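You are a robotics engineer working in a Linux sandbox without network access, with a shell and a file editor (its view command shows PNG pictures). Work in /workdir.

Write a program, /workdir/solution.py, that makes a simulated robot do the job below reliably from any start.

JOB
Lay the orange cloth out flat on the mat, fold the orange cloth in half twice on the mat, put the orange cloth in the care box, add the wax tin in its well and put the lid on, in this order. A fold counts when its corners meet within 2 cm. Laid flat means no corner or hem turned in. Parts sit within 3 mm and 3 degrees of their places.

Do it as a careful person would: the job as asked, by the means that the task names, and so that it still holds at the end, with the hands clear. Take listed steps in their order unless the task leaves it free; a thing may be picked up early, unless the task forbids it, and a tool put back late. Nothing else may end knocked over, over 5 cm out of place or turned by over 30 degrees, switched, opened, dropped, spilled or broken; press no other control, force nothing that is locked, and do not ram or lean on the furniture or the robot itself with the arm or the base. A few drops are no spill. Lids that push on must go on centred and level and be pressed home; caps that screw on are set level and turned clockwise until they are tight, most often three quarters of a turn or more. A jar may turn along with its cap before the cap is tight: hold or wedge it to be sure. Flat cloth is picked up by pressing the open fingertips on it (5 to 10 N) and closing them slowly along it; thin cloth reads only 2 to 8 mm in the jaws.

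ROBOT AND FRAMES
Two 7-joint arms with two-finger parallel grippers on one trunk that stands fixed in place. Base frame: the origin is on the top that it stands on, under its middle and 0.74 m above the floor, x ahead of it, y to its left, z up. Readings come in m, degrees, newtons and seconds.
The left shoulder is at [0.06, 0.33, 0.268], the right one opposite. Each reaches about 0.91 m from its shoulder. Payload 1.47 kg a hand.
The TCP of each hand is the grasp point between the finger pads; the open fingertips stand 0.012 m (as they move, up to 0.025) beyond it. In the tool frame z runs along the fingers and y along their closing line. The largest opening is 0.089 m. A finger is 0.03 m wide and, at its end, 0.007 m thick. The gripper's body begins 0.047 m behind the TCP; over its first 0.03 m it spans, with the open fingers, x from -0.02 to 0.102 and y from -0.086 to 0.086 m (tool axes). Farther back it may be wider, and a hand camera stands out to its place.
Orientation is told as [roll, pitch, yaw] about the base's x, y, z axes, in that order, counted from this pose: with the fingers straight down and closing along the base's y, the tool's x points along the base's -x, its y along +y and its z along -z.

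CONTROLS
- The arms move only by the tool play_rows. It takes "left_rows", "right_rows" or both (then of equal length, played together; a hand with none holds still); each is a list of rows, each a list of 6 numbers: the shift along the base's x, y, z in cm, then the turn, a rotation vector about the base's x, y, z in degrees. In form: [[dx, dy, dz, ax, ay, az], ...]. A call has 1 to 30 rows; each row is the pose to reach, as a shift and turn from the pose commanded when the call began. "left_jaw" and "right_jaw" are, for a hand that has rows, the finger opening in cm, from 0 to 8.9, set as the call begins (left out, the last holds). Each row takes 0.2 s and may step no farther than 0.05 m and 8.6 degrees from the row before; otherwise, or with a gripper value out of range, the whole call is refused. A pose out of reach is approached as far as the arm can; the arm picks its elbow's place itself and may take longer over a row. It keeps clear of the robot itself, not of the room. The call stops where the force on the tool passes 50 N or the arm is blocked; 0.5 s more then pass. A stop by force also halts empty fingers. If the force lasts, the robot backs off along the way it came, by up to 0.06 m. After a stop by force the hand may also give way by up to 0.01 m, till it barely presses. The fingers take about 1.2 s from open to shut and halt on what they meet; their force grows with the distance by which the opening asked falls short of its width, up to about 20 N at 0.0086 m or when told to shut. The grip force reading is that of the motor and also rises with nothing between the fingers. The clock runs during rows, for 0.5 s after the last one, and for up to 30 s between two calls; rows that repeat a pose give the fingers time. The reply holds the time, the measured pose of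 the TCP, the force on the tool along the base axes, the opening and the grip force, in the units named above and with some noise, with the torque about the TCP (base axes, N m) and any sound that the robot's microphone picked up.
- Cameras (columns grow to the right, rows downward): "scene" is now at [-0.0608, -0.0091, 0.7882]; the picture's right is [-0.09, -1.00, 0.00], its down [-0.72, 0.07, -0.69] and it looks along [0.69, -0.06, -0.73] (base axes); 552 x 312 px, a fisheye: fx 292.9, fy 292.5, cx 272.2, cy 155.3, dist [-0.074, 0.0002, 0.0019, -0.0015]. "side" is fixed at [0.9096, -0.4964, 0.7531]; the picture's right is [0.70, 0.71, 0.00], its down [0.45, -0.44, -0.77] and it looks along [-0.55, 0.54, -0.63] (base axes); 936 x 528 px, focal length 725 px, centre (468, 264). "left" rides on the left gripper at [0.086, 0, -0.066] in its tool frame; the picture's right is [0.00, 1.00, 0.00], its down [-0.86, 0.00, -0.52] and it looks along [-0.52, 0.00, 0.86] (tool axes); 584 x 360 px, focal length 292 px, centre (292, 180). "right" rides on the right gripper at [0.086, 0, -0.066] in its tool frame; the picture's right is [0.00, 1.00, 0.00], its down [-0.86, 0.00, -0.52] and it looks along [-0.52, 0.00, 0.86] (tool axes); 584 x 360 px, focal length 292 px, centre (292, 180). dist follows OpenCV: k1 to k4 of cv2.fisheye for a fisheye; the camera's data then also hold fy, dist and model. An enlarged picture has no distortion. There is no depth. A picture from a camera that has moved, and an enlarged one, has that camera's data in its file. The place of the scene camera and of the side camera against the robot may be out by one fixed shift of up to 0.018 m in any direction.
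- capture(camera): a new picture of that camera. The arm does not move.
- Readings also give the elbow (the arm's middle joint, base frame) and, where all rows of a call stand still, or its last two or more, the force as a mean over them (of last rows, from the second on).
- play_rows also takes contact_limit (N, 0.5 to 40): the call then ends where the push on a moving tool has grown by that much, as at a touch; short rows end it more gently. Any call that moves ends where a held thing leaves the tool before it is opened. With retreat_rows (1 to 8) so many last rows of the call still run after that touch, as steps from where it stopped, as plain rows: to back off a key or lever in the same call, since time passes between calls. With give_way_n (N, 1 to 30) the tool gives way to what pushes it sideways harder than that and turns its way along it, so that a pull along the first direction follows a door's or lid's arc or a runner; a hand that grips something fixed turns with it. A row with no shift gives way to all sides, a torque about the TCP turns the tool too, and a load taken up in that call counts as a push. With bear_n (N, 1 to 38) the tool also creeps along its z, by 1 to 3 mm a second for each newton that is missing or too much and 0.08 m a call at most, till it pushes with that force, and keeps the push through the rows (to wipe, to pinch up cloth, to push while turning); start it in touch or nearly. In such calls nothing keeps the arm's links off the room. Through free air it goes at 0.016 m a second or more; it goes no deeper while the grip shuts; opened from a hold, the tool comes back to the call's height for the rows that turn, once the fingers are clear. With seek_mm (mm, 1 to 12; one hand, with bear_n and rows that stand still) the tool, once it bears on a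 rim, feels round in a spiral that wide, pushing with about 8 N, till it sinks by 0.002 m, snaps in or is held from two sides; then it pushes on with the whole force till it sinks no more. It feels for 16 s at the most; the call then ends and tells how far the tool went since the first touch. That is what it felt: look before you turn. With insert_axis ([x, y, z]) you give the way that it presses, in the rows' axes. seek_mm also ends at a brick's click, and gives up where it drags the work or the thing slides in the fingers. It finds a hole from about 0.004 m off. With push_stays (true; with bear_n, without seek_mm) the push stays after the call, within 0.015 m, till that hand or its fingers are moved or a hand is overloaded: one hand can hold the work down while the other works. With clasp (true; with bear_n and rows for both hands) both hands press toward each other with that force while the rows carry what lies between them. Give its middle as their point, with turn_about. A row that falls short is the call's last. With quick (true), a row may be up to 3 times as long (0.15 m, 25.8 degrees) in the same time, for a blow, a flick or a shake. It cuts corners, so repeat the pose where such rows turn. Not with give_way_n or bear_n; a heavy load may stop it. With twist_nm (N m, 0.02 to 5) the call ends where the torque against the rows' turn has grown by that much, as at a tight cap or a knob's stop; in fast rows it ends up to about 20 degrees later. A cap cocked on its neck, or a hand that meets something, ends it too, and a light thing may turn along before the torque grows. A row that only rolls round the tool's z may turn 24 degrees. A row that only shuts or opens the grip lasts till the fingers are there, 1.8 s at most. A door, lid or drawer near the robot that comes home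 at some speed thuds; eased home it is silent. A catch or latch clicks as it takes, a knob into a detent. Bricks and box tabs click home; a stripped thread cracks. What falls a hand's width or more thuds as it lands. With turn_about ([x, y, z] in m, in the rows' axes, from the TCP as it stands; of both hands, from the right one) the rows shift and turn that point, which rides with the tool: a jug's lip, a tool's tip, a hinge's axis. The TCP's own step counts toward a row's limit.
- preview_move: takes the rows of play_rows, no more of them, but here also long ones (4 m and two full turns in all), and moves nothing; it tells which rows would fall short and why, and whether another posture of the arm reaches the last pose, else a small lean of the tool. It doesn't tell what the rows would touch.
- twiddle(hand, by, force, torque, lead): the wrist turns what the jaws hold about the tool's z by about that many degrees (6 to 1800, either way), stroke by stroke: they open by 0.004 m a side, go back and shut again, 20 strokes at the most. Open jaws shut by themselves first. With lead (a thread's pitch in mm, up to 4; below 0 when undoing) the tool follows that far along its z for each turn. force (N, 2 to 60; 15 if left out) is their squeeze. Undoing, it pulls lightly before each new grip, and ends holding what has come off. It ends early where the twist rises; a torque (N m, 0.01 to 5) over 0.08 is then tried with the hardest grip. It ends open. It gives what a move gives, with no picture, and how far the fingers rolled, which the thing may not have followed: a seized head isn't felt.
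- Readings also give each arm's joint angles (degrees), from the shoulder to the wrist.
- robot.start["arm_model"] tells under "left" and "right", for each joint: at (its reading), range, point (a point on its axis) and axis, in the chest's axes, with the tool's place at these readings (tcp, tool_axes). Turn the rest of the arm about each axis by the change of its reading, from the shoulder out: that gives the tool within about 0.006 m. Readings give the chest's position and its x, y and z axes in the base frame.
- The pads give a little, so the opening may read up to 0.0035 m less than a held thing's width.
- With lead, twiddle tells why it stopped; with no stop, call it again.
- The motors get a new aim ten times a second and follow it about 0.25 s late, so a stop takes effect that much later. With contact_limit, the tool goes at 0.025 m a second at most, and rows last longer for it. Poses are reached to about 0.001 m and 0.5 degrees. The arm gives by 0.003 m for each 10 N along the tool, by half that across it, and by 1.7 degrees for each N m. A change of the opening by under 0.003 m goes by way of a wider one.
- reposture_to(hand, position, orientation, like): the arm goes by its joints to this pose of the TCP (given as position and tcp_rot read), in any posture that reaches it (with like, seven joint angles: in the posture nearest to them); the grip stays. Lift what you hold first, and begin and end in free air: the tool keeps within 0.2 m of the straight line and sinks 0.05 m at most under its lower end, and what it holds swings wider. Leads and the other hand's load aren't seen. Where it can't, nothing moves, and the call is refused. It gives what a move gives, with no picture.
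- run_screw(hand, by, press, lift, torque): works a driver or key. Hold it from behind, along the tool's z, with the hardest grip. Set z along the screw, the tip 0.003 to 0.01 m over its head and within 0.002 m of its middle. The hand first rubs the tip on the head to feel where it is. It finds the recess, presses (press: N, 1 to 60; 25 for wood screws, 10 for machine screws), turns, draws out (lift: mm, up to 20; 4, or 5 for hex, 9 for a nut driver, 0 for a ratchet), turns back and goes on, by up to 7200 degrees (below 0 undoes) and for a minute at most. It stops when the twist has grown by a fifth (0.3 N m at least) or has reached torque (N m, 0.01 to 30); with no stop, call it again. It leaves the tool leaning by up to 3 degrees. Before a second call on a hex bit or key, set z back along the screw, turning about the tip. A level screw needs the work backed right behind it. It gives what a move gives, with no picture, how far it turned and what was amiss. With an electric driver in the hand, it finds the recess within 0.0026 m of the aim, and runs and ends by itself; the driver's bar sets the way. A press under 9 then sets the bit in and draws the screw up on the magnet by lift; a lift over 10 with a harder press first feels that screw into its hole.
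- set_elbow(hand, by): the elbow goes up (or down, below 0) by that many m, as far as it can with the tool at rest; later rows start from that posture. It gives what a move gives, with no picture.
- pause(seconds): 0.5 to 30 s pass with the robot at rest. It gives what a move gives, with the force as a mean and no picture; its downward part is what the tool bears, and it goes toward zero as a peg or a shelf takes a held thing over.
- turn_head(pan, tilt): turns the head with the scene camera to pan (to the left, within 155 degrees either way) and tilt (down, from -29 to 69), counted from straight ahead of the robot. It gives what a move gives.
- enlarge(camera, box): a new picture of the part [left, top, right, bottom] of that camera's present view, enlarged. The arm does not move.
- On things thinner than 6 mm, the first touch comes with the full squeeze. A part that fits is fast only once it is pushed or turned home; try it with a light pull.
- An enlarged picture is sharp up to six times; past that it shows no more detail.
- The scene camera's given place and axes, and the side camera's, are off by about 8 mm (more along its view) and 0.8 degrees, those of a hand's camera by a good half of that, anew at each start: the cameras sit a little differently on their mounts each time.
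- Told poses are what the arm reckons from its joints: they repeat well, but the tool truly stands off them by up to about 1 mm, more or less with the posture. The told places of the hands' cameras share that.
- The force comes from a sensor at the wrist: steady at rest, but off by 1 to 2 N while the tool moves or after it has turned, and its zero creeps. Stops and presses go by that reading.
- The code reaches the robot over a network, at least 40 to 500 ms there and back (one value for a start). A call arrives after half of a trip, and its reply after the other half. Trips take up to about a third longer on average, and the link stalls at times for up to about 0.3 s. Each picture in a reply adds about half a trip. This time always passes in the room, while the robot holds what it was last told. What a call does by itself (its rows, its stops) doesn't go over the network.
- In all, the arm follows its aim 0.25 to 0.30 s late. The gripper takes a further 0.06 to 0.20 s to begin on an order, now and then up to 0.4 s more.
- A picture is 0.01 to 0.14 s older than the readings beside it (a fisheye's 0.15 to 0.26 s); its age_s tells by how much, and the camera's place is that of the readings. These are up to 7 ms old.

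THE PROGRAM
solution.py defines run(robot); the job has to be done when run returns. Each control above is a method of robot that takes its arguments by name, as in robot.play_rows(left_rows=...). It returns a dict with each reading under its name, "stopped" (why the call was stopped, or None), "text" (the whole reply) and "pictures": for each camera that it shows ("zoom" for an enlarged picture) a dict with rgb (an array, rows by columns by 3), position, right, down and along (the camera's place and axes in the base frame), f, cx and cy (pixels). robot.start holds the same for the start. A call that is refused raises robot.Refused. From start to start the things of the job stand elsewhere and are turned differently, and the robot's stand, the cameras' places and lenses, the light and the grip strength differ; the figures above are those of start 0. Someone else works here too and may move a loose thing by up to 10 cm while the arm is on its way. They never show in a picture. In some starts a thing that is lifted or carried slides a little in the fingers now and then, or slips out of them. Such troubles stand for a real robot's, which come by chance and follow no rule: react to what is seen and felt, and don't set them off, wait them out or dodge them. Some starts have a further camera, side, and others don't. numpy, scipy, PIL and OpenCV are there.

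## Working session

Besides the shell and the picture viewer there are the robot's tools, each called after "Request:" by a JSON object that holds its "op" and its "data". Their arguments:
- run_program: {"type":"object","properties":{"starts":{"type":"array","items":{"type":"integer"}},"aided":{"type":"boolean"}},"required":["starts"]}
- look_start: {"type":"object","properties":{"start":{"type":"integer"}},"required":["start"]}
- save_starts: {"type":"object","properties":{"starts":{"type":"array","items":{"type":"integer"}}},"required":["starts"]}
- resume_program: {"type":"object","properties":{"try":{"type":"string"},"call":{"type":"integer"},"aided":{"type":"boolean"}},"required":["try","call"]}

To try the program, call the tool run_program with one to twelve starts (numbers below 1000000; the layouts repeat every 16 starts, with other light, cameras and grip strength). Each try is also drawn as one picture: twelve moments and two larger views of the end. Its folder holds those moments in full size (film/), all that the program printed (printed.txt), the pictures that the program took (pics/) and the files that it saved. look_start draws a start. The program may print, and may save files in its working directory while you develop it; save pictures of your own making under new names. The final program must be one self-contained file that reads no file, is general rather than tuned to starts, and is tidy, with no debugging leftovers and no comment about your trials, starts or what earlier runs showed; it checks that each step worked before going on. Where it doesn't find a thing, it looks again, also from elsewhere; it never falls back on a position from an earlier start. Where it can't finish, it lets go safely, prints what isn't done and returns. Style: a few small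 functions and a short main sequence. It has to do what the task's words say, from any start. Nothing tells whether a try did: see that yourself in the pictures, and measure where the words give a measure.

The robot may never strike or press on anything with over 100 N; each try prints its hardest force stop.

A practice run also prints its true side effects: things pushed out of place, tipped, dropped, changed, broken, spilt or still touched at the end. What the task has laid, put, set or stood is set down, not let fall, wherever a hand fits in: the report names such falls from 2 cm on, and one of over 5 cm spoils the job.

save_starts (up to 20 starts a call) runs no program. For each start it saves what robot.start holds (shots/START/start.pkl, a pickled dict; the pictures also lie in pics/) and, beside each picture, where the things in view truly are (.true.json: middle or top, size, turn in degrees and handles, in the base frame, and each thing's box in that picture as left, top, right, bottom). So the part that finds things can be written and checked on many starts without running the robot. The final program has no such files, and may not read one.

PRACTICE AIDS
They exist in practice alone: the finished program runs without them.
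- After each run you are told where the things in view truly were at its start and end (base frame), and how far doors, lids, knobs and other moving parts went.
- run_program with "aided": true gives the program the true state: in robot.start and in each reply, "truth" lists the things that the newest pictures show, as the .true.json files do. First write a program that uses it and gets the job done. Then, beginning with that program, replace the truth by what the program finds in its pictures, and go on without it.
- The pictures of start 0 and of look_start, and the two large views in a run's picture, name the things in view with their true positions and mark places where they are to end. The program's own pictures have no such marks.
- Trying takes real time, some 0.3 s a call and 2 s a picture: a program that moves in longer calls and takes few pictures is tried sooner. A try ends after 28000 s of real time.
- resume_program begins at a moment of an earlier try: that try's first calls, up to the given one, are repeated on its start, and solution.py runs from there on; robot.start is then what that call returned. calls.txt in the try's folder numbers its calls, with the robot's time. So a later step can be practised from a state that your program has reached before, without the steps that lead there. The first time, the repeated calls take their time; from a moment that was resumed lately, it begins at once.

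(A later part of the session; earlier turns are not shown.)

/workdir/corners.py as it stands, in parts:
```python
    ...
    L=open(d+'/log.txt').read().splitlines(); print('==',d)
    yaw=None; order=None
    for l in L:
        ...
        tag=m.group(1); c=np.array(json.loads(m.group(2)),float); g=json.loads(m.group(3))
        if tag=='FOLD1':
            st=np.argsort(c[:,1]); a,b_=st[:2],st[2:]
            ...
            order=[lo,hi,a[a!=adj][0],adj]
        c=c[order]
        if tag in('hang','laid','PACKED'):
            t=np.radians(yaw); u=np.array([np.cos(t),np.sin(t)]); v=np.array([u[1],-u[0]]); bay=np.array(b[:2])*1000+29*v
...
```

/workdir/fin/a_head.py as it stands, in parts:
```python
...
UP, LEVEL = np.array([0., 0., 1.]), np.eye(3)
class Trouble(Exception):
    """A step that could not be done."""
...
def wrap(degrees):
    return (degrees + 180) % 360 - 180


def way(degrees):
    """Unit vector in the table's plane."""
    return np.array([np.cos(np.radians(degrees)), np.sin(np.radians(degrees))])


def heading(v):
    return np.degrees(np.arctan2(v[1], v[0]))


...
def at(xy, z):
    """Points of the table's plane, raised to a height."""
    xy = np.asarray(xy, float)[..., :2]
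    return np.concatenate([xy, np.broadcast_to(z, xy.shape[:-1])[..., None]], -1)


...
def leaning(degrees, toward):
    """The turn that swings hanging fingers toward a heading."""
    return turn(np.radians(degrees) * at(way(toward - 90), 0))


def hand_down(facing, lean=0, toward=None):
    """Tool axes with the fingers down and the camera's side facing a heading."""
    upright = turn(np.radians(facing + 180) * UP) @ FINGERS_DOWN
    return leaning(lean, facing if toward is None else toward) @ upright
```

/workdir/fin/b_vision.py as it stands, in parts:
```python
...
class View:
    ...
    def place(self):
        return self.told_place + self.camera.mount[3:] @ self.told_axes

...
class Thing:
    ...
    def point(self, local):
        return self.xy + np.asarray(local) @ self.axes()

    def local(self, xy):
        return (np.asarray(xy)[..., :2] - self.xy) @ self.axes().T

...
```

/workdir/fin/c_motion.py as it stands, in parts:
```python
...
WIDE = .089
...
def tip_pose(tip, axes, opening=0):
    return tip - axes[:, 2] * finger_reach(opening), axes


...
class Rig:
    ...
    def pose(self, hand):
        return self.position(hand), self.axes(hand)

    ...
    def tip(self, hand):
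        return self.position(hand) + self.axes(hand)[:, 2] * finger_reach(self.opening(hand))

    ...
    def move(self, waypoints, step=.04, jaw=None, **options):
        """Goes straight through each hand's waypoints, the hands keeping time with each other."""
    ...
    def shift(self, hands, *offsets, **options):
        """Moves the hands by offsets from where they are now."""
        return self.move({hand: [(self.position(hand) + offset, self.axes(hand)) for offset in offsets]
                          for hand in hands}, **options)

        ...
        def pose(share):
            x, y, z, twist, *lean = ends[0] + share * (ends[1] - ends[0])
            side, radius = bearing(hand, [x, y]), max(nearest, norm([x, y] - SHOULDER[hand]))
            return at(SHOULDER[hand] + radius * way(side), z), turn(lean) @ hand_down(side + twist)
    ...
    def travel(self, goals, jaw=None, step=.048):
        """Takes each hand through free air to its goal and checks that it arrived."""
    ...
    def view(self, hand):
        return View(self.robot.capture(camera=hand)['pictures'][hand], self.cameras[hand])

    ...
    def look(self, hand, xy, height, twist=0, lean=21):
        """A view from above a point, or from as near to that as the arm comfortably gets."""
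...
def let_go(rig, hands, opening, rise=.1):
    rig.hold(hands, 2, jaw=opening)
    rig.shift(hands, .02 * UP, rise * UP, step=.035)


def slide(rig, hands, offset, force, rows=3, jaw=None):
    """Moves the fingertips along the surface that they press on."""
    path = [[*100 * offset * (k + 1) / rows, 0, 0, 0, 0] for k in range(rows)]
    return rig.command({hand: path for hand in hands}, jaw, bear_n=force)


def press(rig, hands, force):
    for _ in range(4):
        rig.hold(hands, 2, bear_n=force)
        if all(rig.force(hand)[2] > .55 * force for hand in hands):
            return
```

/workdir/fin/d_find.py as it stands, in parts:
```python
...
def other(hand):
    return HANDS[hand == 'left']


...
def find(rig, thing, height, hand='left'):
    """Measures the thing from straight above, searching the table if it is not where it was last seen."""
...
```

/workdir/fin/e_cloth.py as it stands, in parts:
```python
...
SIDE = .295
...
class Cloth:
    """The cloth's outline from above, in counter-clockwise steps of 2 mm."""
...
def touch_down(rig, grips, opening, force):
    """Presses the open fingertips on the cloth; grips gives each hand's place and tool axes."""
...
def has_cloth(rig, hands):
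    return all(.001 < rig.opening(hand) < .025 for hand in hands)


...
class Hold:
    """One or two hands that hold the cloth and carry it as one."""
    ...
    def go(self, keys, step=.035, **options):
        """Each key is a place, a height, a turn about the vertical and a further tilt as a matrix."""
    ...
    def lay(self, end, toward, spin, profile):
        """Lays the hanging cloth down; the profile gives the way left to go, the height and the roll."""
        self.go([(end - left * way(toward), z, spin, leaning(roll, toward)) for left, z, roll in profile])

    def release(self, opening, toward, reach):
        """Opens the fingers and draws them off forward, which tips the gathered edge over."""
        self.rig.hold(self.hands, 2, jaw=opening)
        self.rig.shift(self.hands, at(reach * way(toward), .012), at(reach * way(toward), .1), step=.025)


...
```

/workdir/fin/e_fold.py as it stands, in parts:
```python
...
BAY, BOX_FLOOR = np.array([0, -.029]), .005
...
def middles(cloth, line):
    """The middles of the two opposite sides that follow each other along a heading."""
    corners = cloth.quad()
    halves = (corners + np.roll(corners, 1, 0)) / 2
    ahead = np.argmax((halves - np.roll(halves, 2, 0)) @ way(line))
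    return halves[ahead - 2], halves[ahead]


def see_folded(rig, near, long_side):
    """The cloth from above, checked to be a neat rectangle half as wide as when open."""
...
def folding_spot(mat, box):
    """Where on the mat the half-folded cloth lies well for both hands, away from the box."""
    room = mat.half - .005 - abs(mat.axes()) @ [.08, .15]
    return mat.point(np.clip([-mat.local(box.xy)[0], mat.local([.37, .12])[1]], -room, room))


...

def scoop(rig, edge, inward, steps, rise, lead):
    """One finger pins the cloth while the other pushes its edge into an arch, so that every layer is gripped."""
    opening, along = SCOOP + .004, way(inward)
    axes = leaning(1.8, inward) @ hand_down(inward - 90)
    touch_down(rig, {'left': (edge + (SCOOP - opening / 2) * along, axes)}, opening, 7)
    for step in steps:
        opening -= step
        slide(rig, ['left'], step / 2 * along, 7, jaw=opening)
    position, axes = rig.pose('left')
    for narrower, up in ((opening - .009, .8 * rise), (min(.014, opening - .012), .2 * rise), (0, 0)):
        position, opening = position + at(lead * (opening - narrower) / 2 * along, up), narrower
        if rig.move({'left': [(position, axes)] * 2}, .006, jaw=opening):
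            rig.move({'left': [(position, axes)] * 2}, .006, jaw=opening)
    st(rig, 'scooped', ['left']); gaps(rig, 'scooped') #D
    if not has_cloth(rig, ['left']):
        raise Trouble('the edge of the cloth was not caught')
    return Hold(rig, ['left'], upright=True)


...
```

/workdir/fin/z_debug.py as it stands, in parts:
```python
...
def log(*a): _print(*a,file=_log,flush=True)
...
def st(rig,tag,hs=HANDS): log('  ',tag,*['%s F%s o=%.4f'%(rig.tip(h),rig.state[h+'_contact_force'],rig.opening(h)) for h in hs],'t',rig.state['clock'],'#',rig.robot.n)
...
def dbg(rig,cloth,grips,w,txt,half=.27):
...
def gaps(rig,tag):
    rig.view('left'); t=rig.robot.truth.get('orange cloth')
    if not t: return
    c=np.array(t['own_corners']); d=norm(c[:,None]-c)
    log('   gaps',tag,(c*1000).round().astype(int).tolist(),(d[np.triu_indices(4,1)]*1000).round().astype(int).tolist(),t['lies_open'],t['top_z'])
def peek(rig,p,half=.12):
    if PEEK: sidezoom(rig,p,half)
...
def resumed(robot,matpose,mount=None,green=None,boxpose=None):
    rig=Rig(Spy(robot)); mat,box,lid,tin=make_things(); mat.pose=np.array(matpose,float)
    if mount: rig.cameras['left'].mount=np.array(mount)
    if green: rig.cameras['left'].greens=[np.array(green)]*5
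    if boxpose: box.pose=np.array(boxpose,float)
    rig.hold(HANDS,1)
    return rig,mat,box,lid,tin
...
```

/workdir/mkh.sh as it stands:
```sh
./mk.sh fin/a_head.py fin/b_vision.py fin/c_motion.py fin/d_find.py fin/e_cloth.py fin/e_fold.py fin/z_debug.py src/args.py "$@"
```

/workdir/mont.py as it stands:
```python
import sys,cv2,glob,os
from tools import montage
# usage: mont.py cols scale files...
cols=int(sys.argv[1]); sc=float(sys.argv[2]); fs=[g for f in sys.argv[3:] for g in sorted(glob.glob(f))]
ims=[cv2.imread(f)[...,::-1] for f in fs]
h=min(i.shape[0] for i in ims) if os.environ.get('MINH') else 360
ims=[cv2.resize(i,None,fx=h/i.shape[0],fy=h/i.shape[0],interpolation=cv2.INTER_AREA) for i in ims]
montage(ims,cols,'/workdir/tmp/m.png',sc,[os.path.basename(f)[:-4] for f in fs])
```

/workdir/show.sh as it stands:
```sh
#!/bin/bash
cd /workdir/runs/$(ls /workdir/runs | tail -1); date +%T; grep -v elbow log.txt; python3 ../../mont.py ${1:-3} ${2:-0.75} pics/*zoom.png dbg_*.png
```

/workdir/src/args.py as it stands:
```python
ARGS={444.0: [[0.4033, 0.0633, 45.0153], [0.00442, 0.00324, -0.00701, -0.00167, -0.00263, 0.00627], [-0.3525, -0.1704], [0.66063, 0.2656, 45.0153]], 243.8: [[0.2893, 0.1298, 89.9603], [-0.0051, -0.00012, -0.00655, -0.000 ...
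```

View /workdir/tmp/m.png

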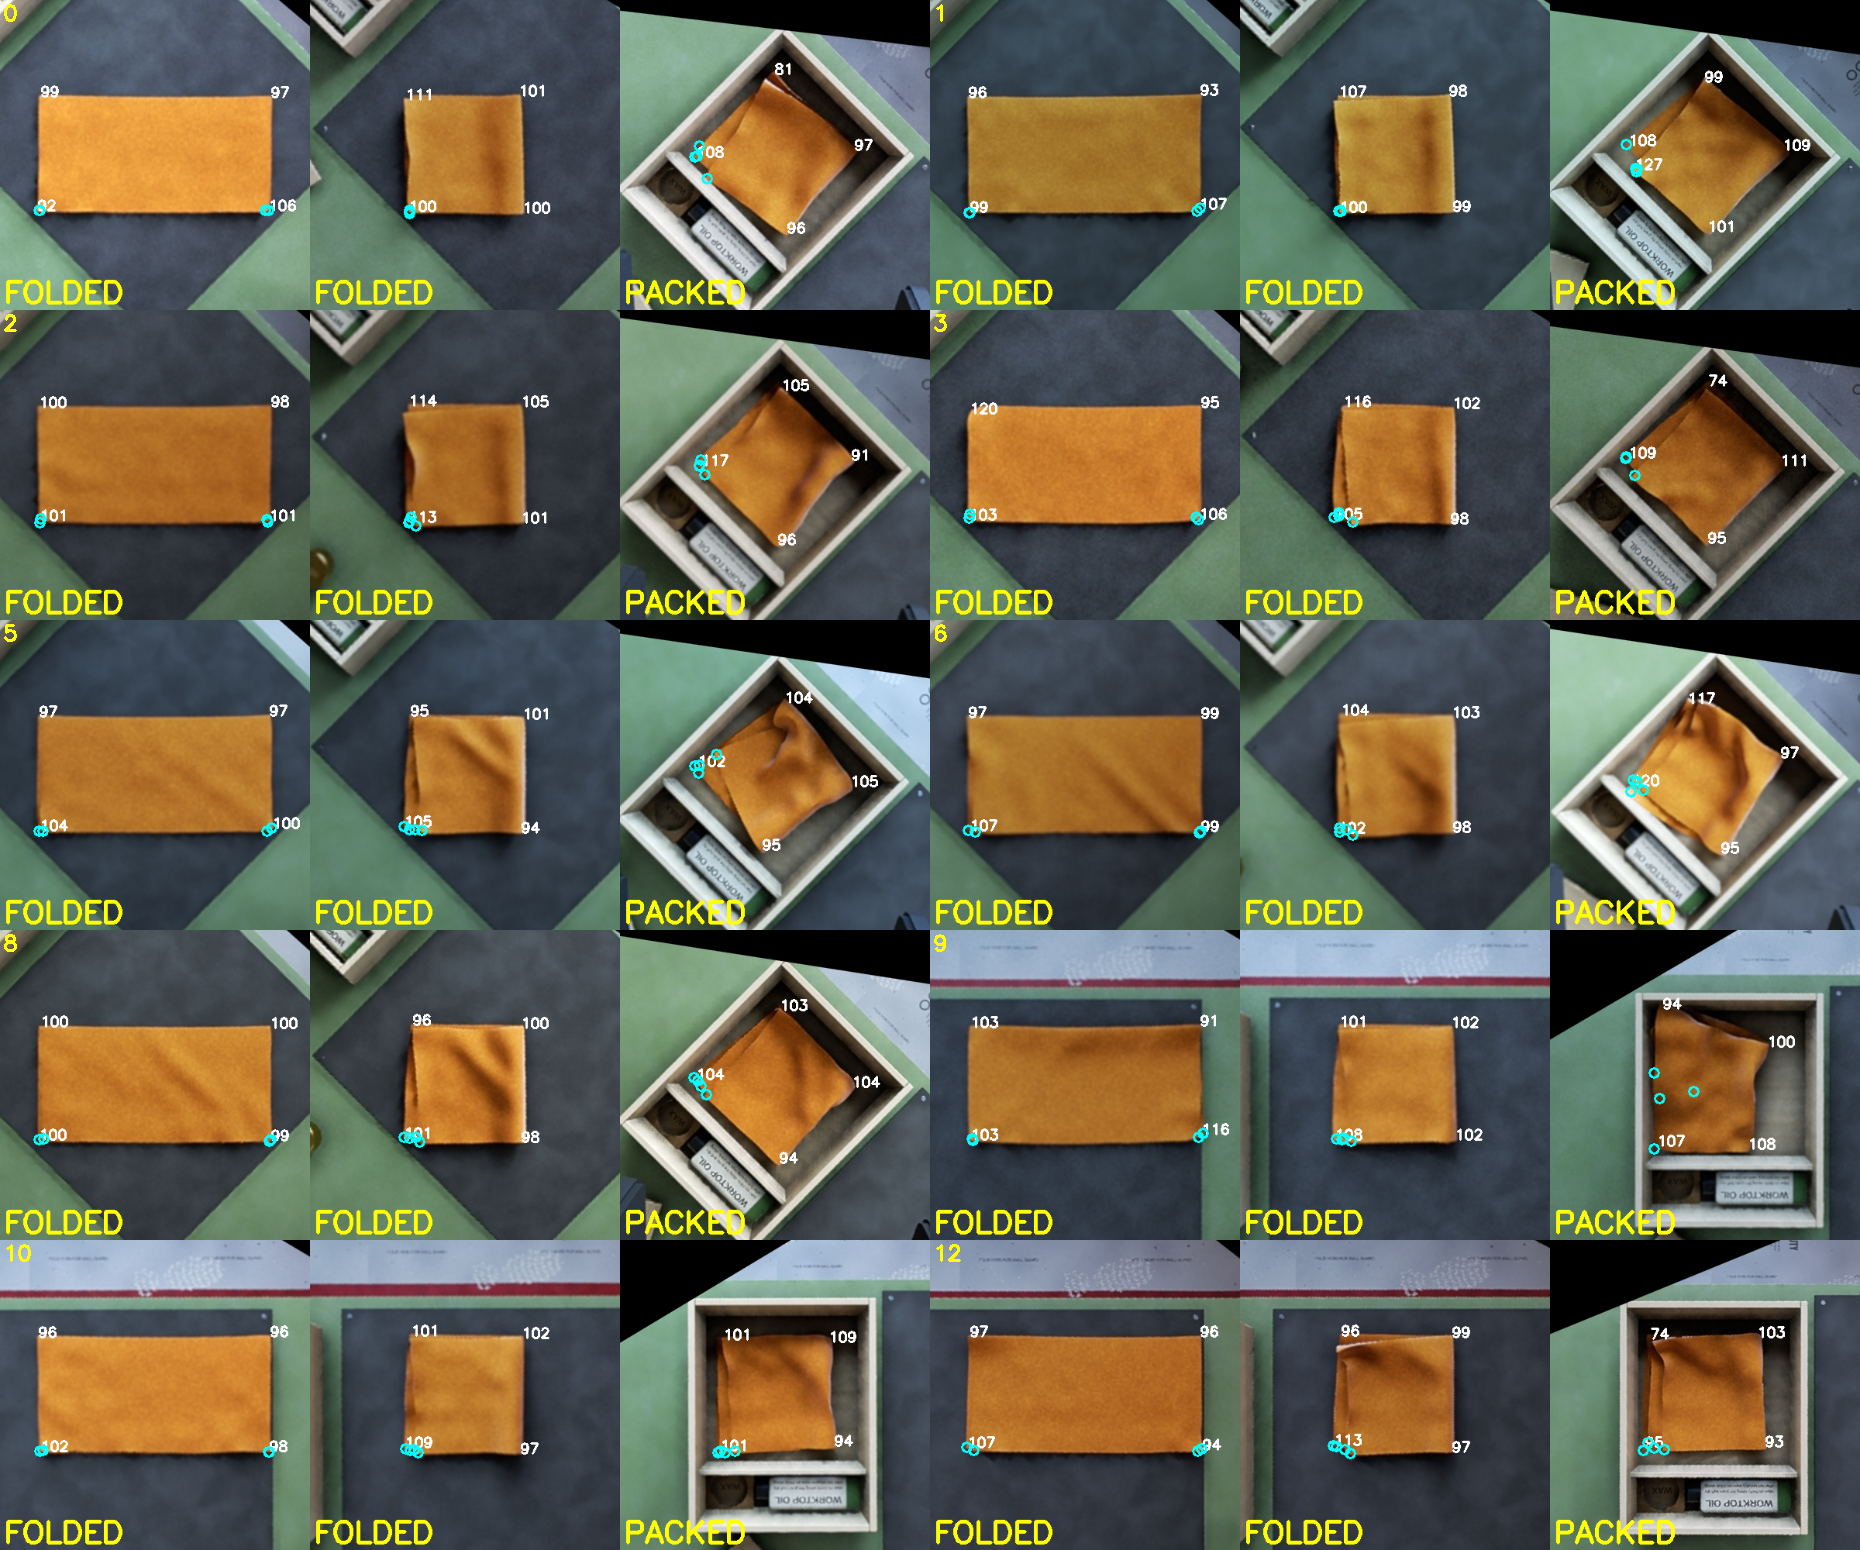

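```bash
cd /workdir; python3 - <<'EOF'
s=open('fin/e_fold.py').read()
i=s.index('def scoop(')
s=s[:i]+'''def scoop(rig, edge, inward, facing, pin, roll):
    """One finger pins the cloth while the other pushes its edge into an arch, so that every layer is gripped."""
    opening, along = pin + .004, way(inward)
    touch_down(rig, {'left': (edge + (pin - opening / 2) * along, leaning(roll, inward) @ hand_down(facing))}, opening, 7)
    step = (opening - .035) / round((opening - .035) / .006)
    while opening > .036:
        opening -= step
        slide(rig, ['left'], step / 2 * along, 7, jaw=opening)
    position, axes = rig.pose('left')
    for narrower, up in ((.026, Q['rise']), (.014, .002), (0, 0)):
        position, opening = position + at(Q['lead'] * (opening - narrower) / 2 * along, up), narrower
        if rig.move({'left': [(position, axes)] * 2}, .006, jaw=opening):
            rig.move({'left': [(position, axes)] * 2}, .006, jaw=opening)
    st(rig, 'scooped', ['left']); gaps(rig, 'scooped'); peek(rig, rig.tip('left'), .1) #D
    if not has_cloth(rig, ['left']):
        raise Trouble('the edge of the cloth was not caught')
    return Hold(rig, ['left'], upright=True)


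def smooth(rig, xy, toward, facing, opening, length):
    """Strokes the top layer toward its hem, ending at a place."""
    axes, ahead = hand_down(facing), way(toward)
    path = [tip_pose(at(xy - (length + back) * ahead, z), axes, opening) for back, z in ((.035, .08), (.03, .026), (0, .016))]
    rig.travel({'left': path[0]}, opening)
    rig.move({'left': path[1:]}, .02)
    press(rig, ['left'], 4)
    slide(rig, ['left'], length * ahead, 3, 3 + int(length / .008))
    rig.shift(['left'], .08 * UP)


def fold_again(rig, cloth):
    """Carries one end of the half-folded cloth over to the other."""
    start, goal = middles(cloth, 90)
    toward, middle = heading(goal - start), (start + goal) / 2
    hold = scoop(rig, start, toward, toward - 90, .054, 1.8)
    arc = ((-.085, .035, 0), (-.047, .075, 0), (0, .09, -10), (.042, .075, -20), (Q['end'] - .02, .04, -30), (Q['end'], .02, -35))
    hold.go([(middle + ahead * way(toward) + .02 * max(ahead, 0) * way(toward + 90), z, 0, leaning(roll, toward))
             for ahead, z, roll in arc], .025)
    hold.release(.035, toward, .04)
    gaps(rig, 'released'); peek(rig, at(goal - .07 * way(toward), 0), .1) #D
    smooth(rig, goal - Q['stop'] * way(toward) + Q['aside'] * way(toward + 90), toward, toward, WIDE, Q['stroke'])
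    gaps(rig, 'stroked'); peek(rig, at(goal - .07 * way(toward), 0), .1) #D
    return see_folded(rig, (middle + goal) / 2, SIDE / 2)


def pack(rig, cloth, box):
    """Takes the cloth by its hems, so that they stay together, and trails it in over the box's rim."""
    find(rig, box, .38)
    fold, hems = middles(cloth, 90)
    inward, bay = heading(fold - hems), box.point(BAY)
    hold = scoop(rig, hems + Q['pside'] * way(inward - 90), inward, inward + 90, Q['pin'], Q['roll'])
    spin, end = wrap(box.yaw + 180 - inward), box.point(BAY + [.083 - Q['pin'], Q['pside']])
    hold.go([(hold.middle + ahead * way(inward), z, 0, LEVEL) for ahead, z in ((.01, .04), (.04, .1), (.06, .16))], .035)
    st(rig, 'hang', ['left']); gaps(rig, 'hang'); peek(rig, rig.tip('left') - .04 * UP, .1) #D
    hold.lay(end, box.yaw, spin, ((.17, .16, 0), (.118, .12, 0), (.068, .09, 0), (.023, .065, 0), (.003, .04, 0), (0, .018, 0)))
    if not has_cloth(rig, ['left']):
        raise Trouble('the cloth slipped out')
    gaps(rig, 'down'); peek(rig, at(bay, .03)) #D
    let_go(rig, ['left'], .06)
    gaps(rig, 'laid'); peek(rig, at(bay, .03)) #D
    smooth(rig, box.point(BAY + [.045, .02]), box.yaw, box.yaw - 90, .03, .003)
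    packed = Cloth(rig.look('left', bay, .4), bay, .015, .2)
    dbg(rig, packed, {}, 0, 'PACKED', .2); gaps(rig, 'PACKED'); log('   bay', abs(box.local(packed.outline) - BAY).max(0)) #D


'''
open('fin/e_fold.py','w').write(s)
c=open('corners.py').read()
c=c.replace("if tag=='FOLD1':","if tag=='FOLD1' or order is None:").replace("('hang','laid','PACKED')","('down','laid','PACKED')").replace("    yaw=None; order=None","    yaw=45; b=[.661,.2654,45]; order=None")
c=c.replace("        c=c[order]","        c=c[order if len(sys.argv)<3 else [int(k) for k in sys.argv[2]]]")
open('corners.py','w').write(c)
EOF
cat > src/h12.py <<'EOF'
def run(robot):
    rig,mat,box,lid,tin=resumed(robot,*ARGS[min(ARGS,key=lambda t:abs(t-Q['t']))])
    cloth=Cloth(rig.view('left'),folding_spot(mat,box))
    if Q['fold']: gaps(rig,'FOLD1'); cloth=fold_again(rig,cloth)
    if Q['pack']: pack(rig,cloth,box)
EOF
cat > src/q.py <<'EOF'
MOVES=16
Q=dict(t=266,fold=1,pack=1,rise=.008,lead=1.4,end=.09,stop=.025,aside=.012,stroke=.022,pside=.015,pin=.06,roll=3)
EOF
./mkh.sh src/q.py src/h12.py
```

```text
UNDEFINED WELL in truth
16:00:18
```

Request:
{"op": "resume_program", "data": {"try": "040_start5", "call": 126, "aided": true}}

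```text
start 5: the program ran to its end; ended at 401 s after 70 calls; force stops 0; side effects: none; picture: runs/054_start5/film.png
truly, at the start (base frame, m): orange cloth middle [0.236, -0.235, 0.024], its own corners [[0.205, -0.338, 0.001], [0.241, -0.246, 0.006], [0.192, -0.133, 0.001], [0.259, -0.289, 0.027]], 19% lying open; mat top [0.403, 0.064, 0.003], turned 45.0 degrees; care box top [0.681, 0.245, 0.005], turned 45.0 degrees; wax tin middle [0.091, -0.183, 0.016], turned 107.0 degrees; box lid middle [0.493, 0.57, 0.02], turned -161.0 degrees; oil flask middle [0.57, 0.312, 0.018], turned 45.0 degrees; care box middle [0.66, 0.266, 0.028], turned 45.0 degrees
truly, at the end (base frame, m): orange cloth middle [0.681, 0.265, 0.01], its own corners [[0.695, 0.358, 0.008], [0.691, 0.364, 0.006], [0.665, 0.341, 0.006], [0.688, 0.358, 0.014]], 26% lying open; mat top [0.403, 0.064, 0.003], turned 45.0 degrees; care box top [0.681, 0.245, 0.005], turned 45.0 degrees; wax tin middle [0.091, -0.183, 0.016], turned 107.0 degrees; box lid middle [0.493, 0.57, 0.02], turned -161.0 degrees; care box middle [0.66, 0.266, 0.028], turned 45.0 degrees; oil flask middle [0.57, 0.312, 0.018], turned 45.0 degrees
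```

```bash
cd /workdir; ./show.sh 3 0.75 | grep -E "STOP|^[0-9]"; python3 corners.py 054 2103; cat runs/054*/printed.txt | tail -5
```

```text
16:07:22
   STOP #12 324.3 stopped in row 3 (left hand): the held thing left the tool; the commanded pose is now the measured one
== runs/054_start5
  FOLD1     ( 296  209   4) ( 297  208   6) ( 300  -87   6) ( 295  -85   5) max 5 0.54 0.011
    scooped [ 0.3697 -0.0303  0.0145] F[-0.2, -0.3, 0.0] o=0.0036 t 328.8 # 15
  scooped   ( 296  209   4) ( 298  204   6) ( 332  -70  17) ( 322  -74   4) max 17 0.47 0.035
  released  ( 296  209   4) ( 298  205   6) ( 303  200  15) ( 296  180  12) max 30 0.28 0.043
  stroked   ( 296  209   4) ( 299  211   5) ( 302  216   8) ( 293  199   9) max 19 0.28 0.027
  FOLD2     ( 296  209   4) ( 299  211   5) ( 302  216   8) ( 293  199   9) max 19 0.28 0.027
    scooped [0.3548 0.145  0.015 ] F[-0.3, 1.7, 1.6] o=0.0080 t 378.3 # 49
  scooped   ( 308  175  10) ( 312  174  15) ( 308  165  33) ( 298  141  54) max 56 0.21 0.054
  hang      ( 304  111 156) ( 308  111 162) ( 307  105 177) ( 302   63 198) max 64 0.08 0.198
  down      ( -66   47  13) ( -60   49  21) ( -52   42  42) ( -69   15  59) max 56 0.23 0.059
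  laid      ( -74   65   6) ( -70   64   8) ( -65   61  18) ( -74   55  29) max 25 0.26 0.04
  PACKED    ( -79   56   6) ( -77   90   6) ( -70   89   8) ( -75   84  14) max 35 0.26 0.026
```

View /workdir/tmp/m.png

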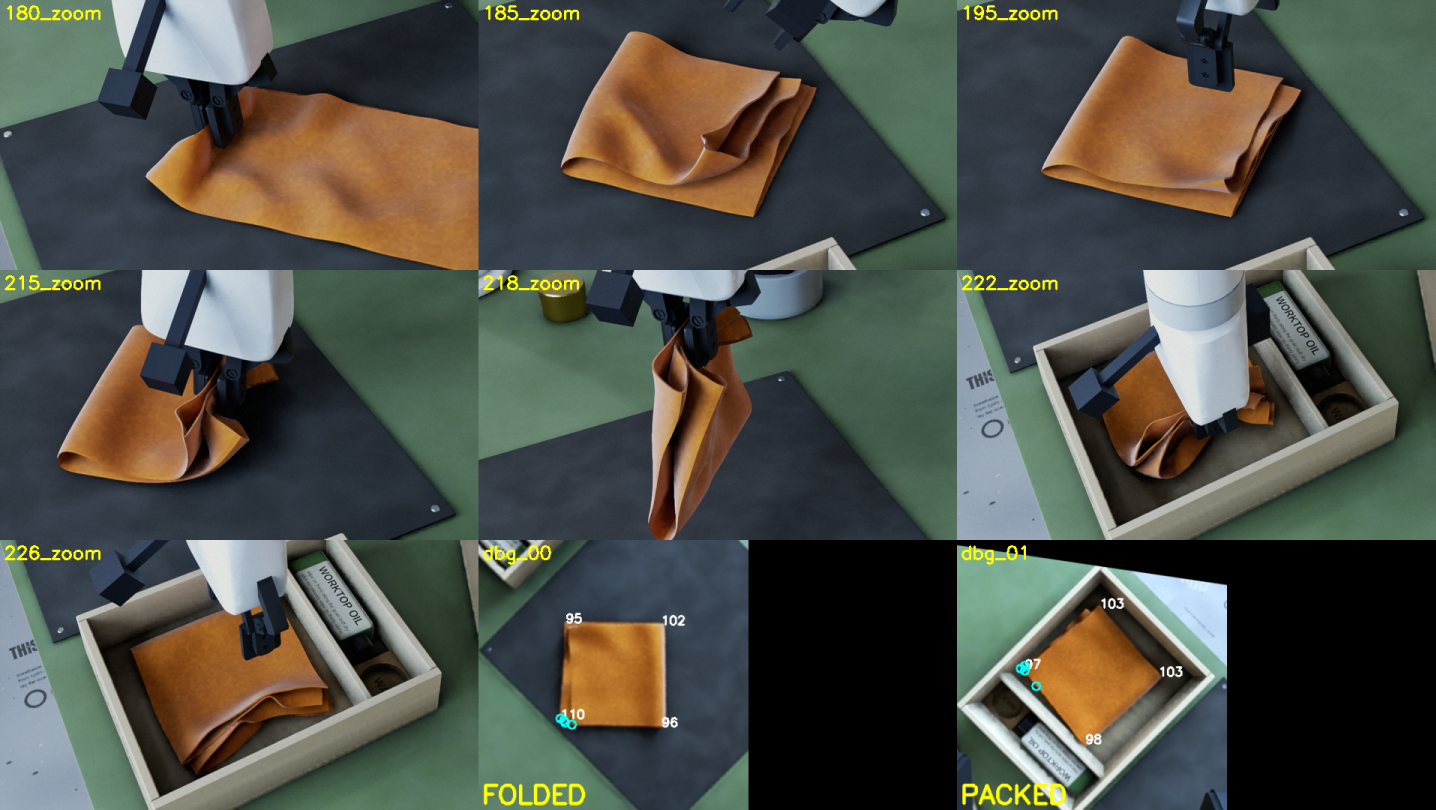

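```bash
cd /workdir; python3 - <<'EOF'
s=open('fin/e_fold.py').read()
s=s.replace("""    hold = scoop(rig, start, toward, toward - 90, .054, 1.8)
""","""    corner = goal - .03 * way(toward) + .055 * way(toward + 90)
    touch_down(rig, {'left': (corner, hand_down(toward - 90))}, .01, 4)
    slide(rig, ['left'], Q['pre'] * way(toward + 12), 4, 4)
    rig.shift(['left'], .06 * UP)
    gaps(rig, 'shifted'); peek(rig, at(middle, 0), .12) #D
    hold = scoop(rig, start, toward, toward - 90, .054, 1.8)
""")
s=s.replace("box.point(BAY + [.083 - Q['pin'], Q['pside']])","box.point(BAY + [Q['pend'], Q['pside']])")
s=s.replace("(.023, .065, 0), (.003, .04, 0), (0, .018, 0)))","(.023, .065, 0), (.003, .04, 0), (0, Q['pz'], 0)))")
s=s.replace("""    smooth(rig, box.point(BAY + [.045, .02]), box.yaw, box.yaw - 90, .03, .003)
""","""    axes = hand_down(box.yaw - 90)
    for place, pull in Q['pats']:
        rig.move({'left': [tip_pose(at(box.point(BAY + place), z), axes, .02) for z in (.08, .018)]}, .025, jaw=.02)
        press(rig, ['left'], 4)
        slide(rig, ['left'], -pull * way(box.yaw), 3, 5)
        rig.shift(['left'], .07 * UP)
        gaps(rig, 'laid'); peek(rig, at(bay, .03)) #D
""")
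open('fin/e_fold.py','w').write(s)
EOF
cat > src/q.py <<'EOF'
MOVES=16
Q=dict(t=266,fold=1,pack=1,rise=.008,lead=1.4,end=.1,stop=.025,aside=.012,stroke=.008,pside=.015,pin=.06,roll=3,pre=.009,pend=.04,pz=.03,pats=(([0,.02],.02),([.045,.035],.003)))
EOF
./mkh.sh src/q.py src/h12.py
```

```text
UNDEFINED WELL in truth
16:22:54
```

Request:
{"op": "resume_program", "data": {"try": "040_start5", "call": 126, "aided": true}}

```text
start 5: the program ran to its end; ended at 421 s after 88 calls; force stops 0; side effects: none; picture: runs/055_start5/film.png
truly, at the start (base frame, m): orange cloth middle [0.236, -0.235, 0.024], its own corners [[0.205, -0.338, 0.001], [0.241, -0.246, 0.006], [0.192, -0.133, 0.001], [0.259, -0.289, 0.027]], 19% lying open; mat top [0.403, 0.064, 0.003], turned 45.0 degrees; care box top [0.681, 0.245, 0.005], turned 45.0 degrees; wax tin middle [0.091, -0.183, 0.016], turned 107.0 degrees; box lid middle [0.493, 0.57, 0.02], turned -161.0 degrees; oil flask middle [0.57, 0.312, 0.018], turned 45.0 degrees; care box middle [0.66, 0.266, 0.028], turned 45.0 degrees
truly, at the end (base frame, m): orange cloth middle [0.603, 0.223, 0.029], its own corners [[0.572, 0.266, 0.023], [0.526, 0.206, 0.004], [0.484, 0.246, 0.004], [0.691, 0.343, 0.006]], 32% lying open; mat top [0.403, 0.064, 0.003], turned 45.0 degrees; care box top [0.681, 0.245, 0.005], turned 45.0 degrees; wax tin middle [0.091, -0.183, 0.016], turned 107.0 degrees; box lid middle [0.493, 0.57, 0.02], turned -161.0 degrees; care box middle [0.66, 0.266, 0.028], turned 45.0 degrees; oil flask middle [0.57, 0.312, 0.018], turned 45.0 degrees
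```

```bash
cd /workdir; ./show.sh 3 0.75 | grep -E "STOP|^[0-9]"; python3 corners.py 055 2103; cat runs/055*/printed.txt | tail -5
```

```text
16:30:37
== runs/055_start5
  FOLD1     ( 296  209   4) ( 297  208   6) ( 300  -87   6) ( 295  -85   5) max 5 0.54 0.011
  shifted   ( 296  209   4) ( 298  215   4) ( 296  -82   6) ( 295  -85   5) max 6 0.53 0.011
    scooped [ 0.3712 -0.0288  0.0166] F[1.7, 1.0, 5.4] o=0.0048 t 336.6 # 23
  scooped   ( 296  209   4) ( 298  213   5) ( 323  -68  26) ( 322  -65  25) max 5 0.47 0.038
  released  ( 296  209   4) ( 297  217   4) ( 295  210  10) ( 293  197  14) max 23 0.28 0.028
  stroked   ( 296  209   4) ( 297  217   5) ( 294  211   8) ( 293  205  10) max 14 0.28 0.024
  FOLD2     ( 296  209   4) ( 297  217   5) ( 294  211   8) ( 293  205  10) max 14 0.28 0.024
    scooped [0.3531 0.1485 0.0149] F[0.1, 0.7, 0.4] o=0.0132 t 385.4 # 56
  scooped   ( 320  171  30) ( 313  167  14) ( 315  176  26) ( 312  178  30) max 19 0.2 0.053
  hang      ( 309  208   4) ( 298  165   7) ( 263   92  45) ( 301  106 173) max 89 0.23 0.199
  down      (-138 -149   4) ( -88 -142   4) (-111  -60  50) ( -48   74  43) max 97 0.34 0.075
  laid      (-140 -137   4) ( -83 -136   4) ( -93  -40  23) ( -61   92   6) max 99 0.34 0.068
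  laid      (-140 -138   4) ( -82 -137   4) ( -93  -61  23) ( -61   76   6) max 79 0.32 0.069
  laid      (-140 -138   4) ( -82 -137   4) ( -92  -62  23) ( -62   76   6) max 78 0.32 0.068
  PACKED    (-140 -138   4) ( -82 -137   4) ( -92  -62  23) ( -62   76   6) max 78 0.32 0.068
```

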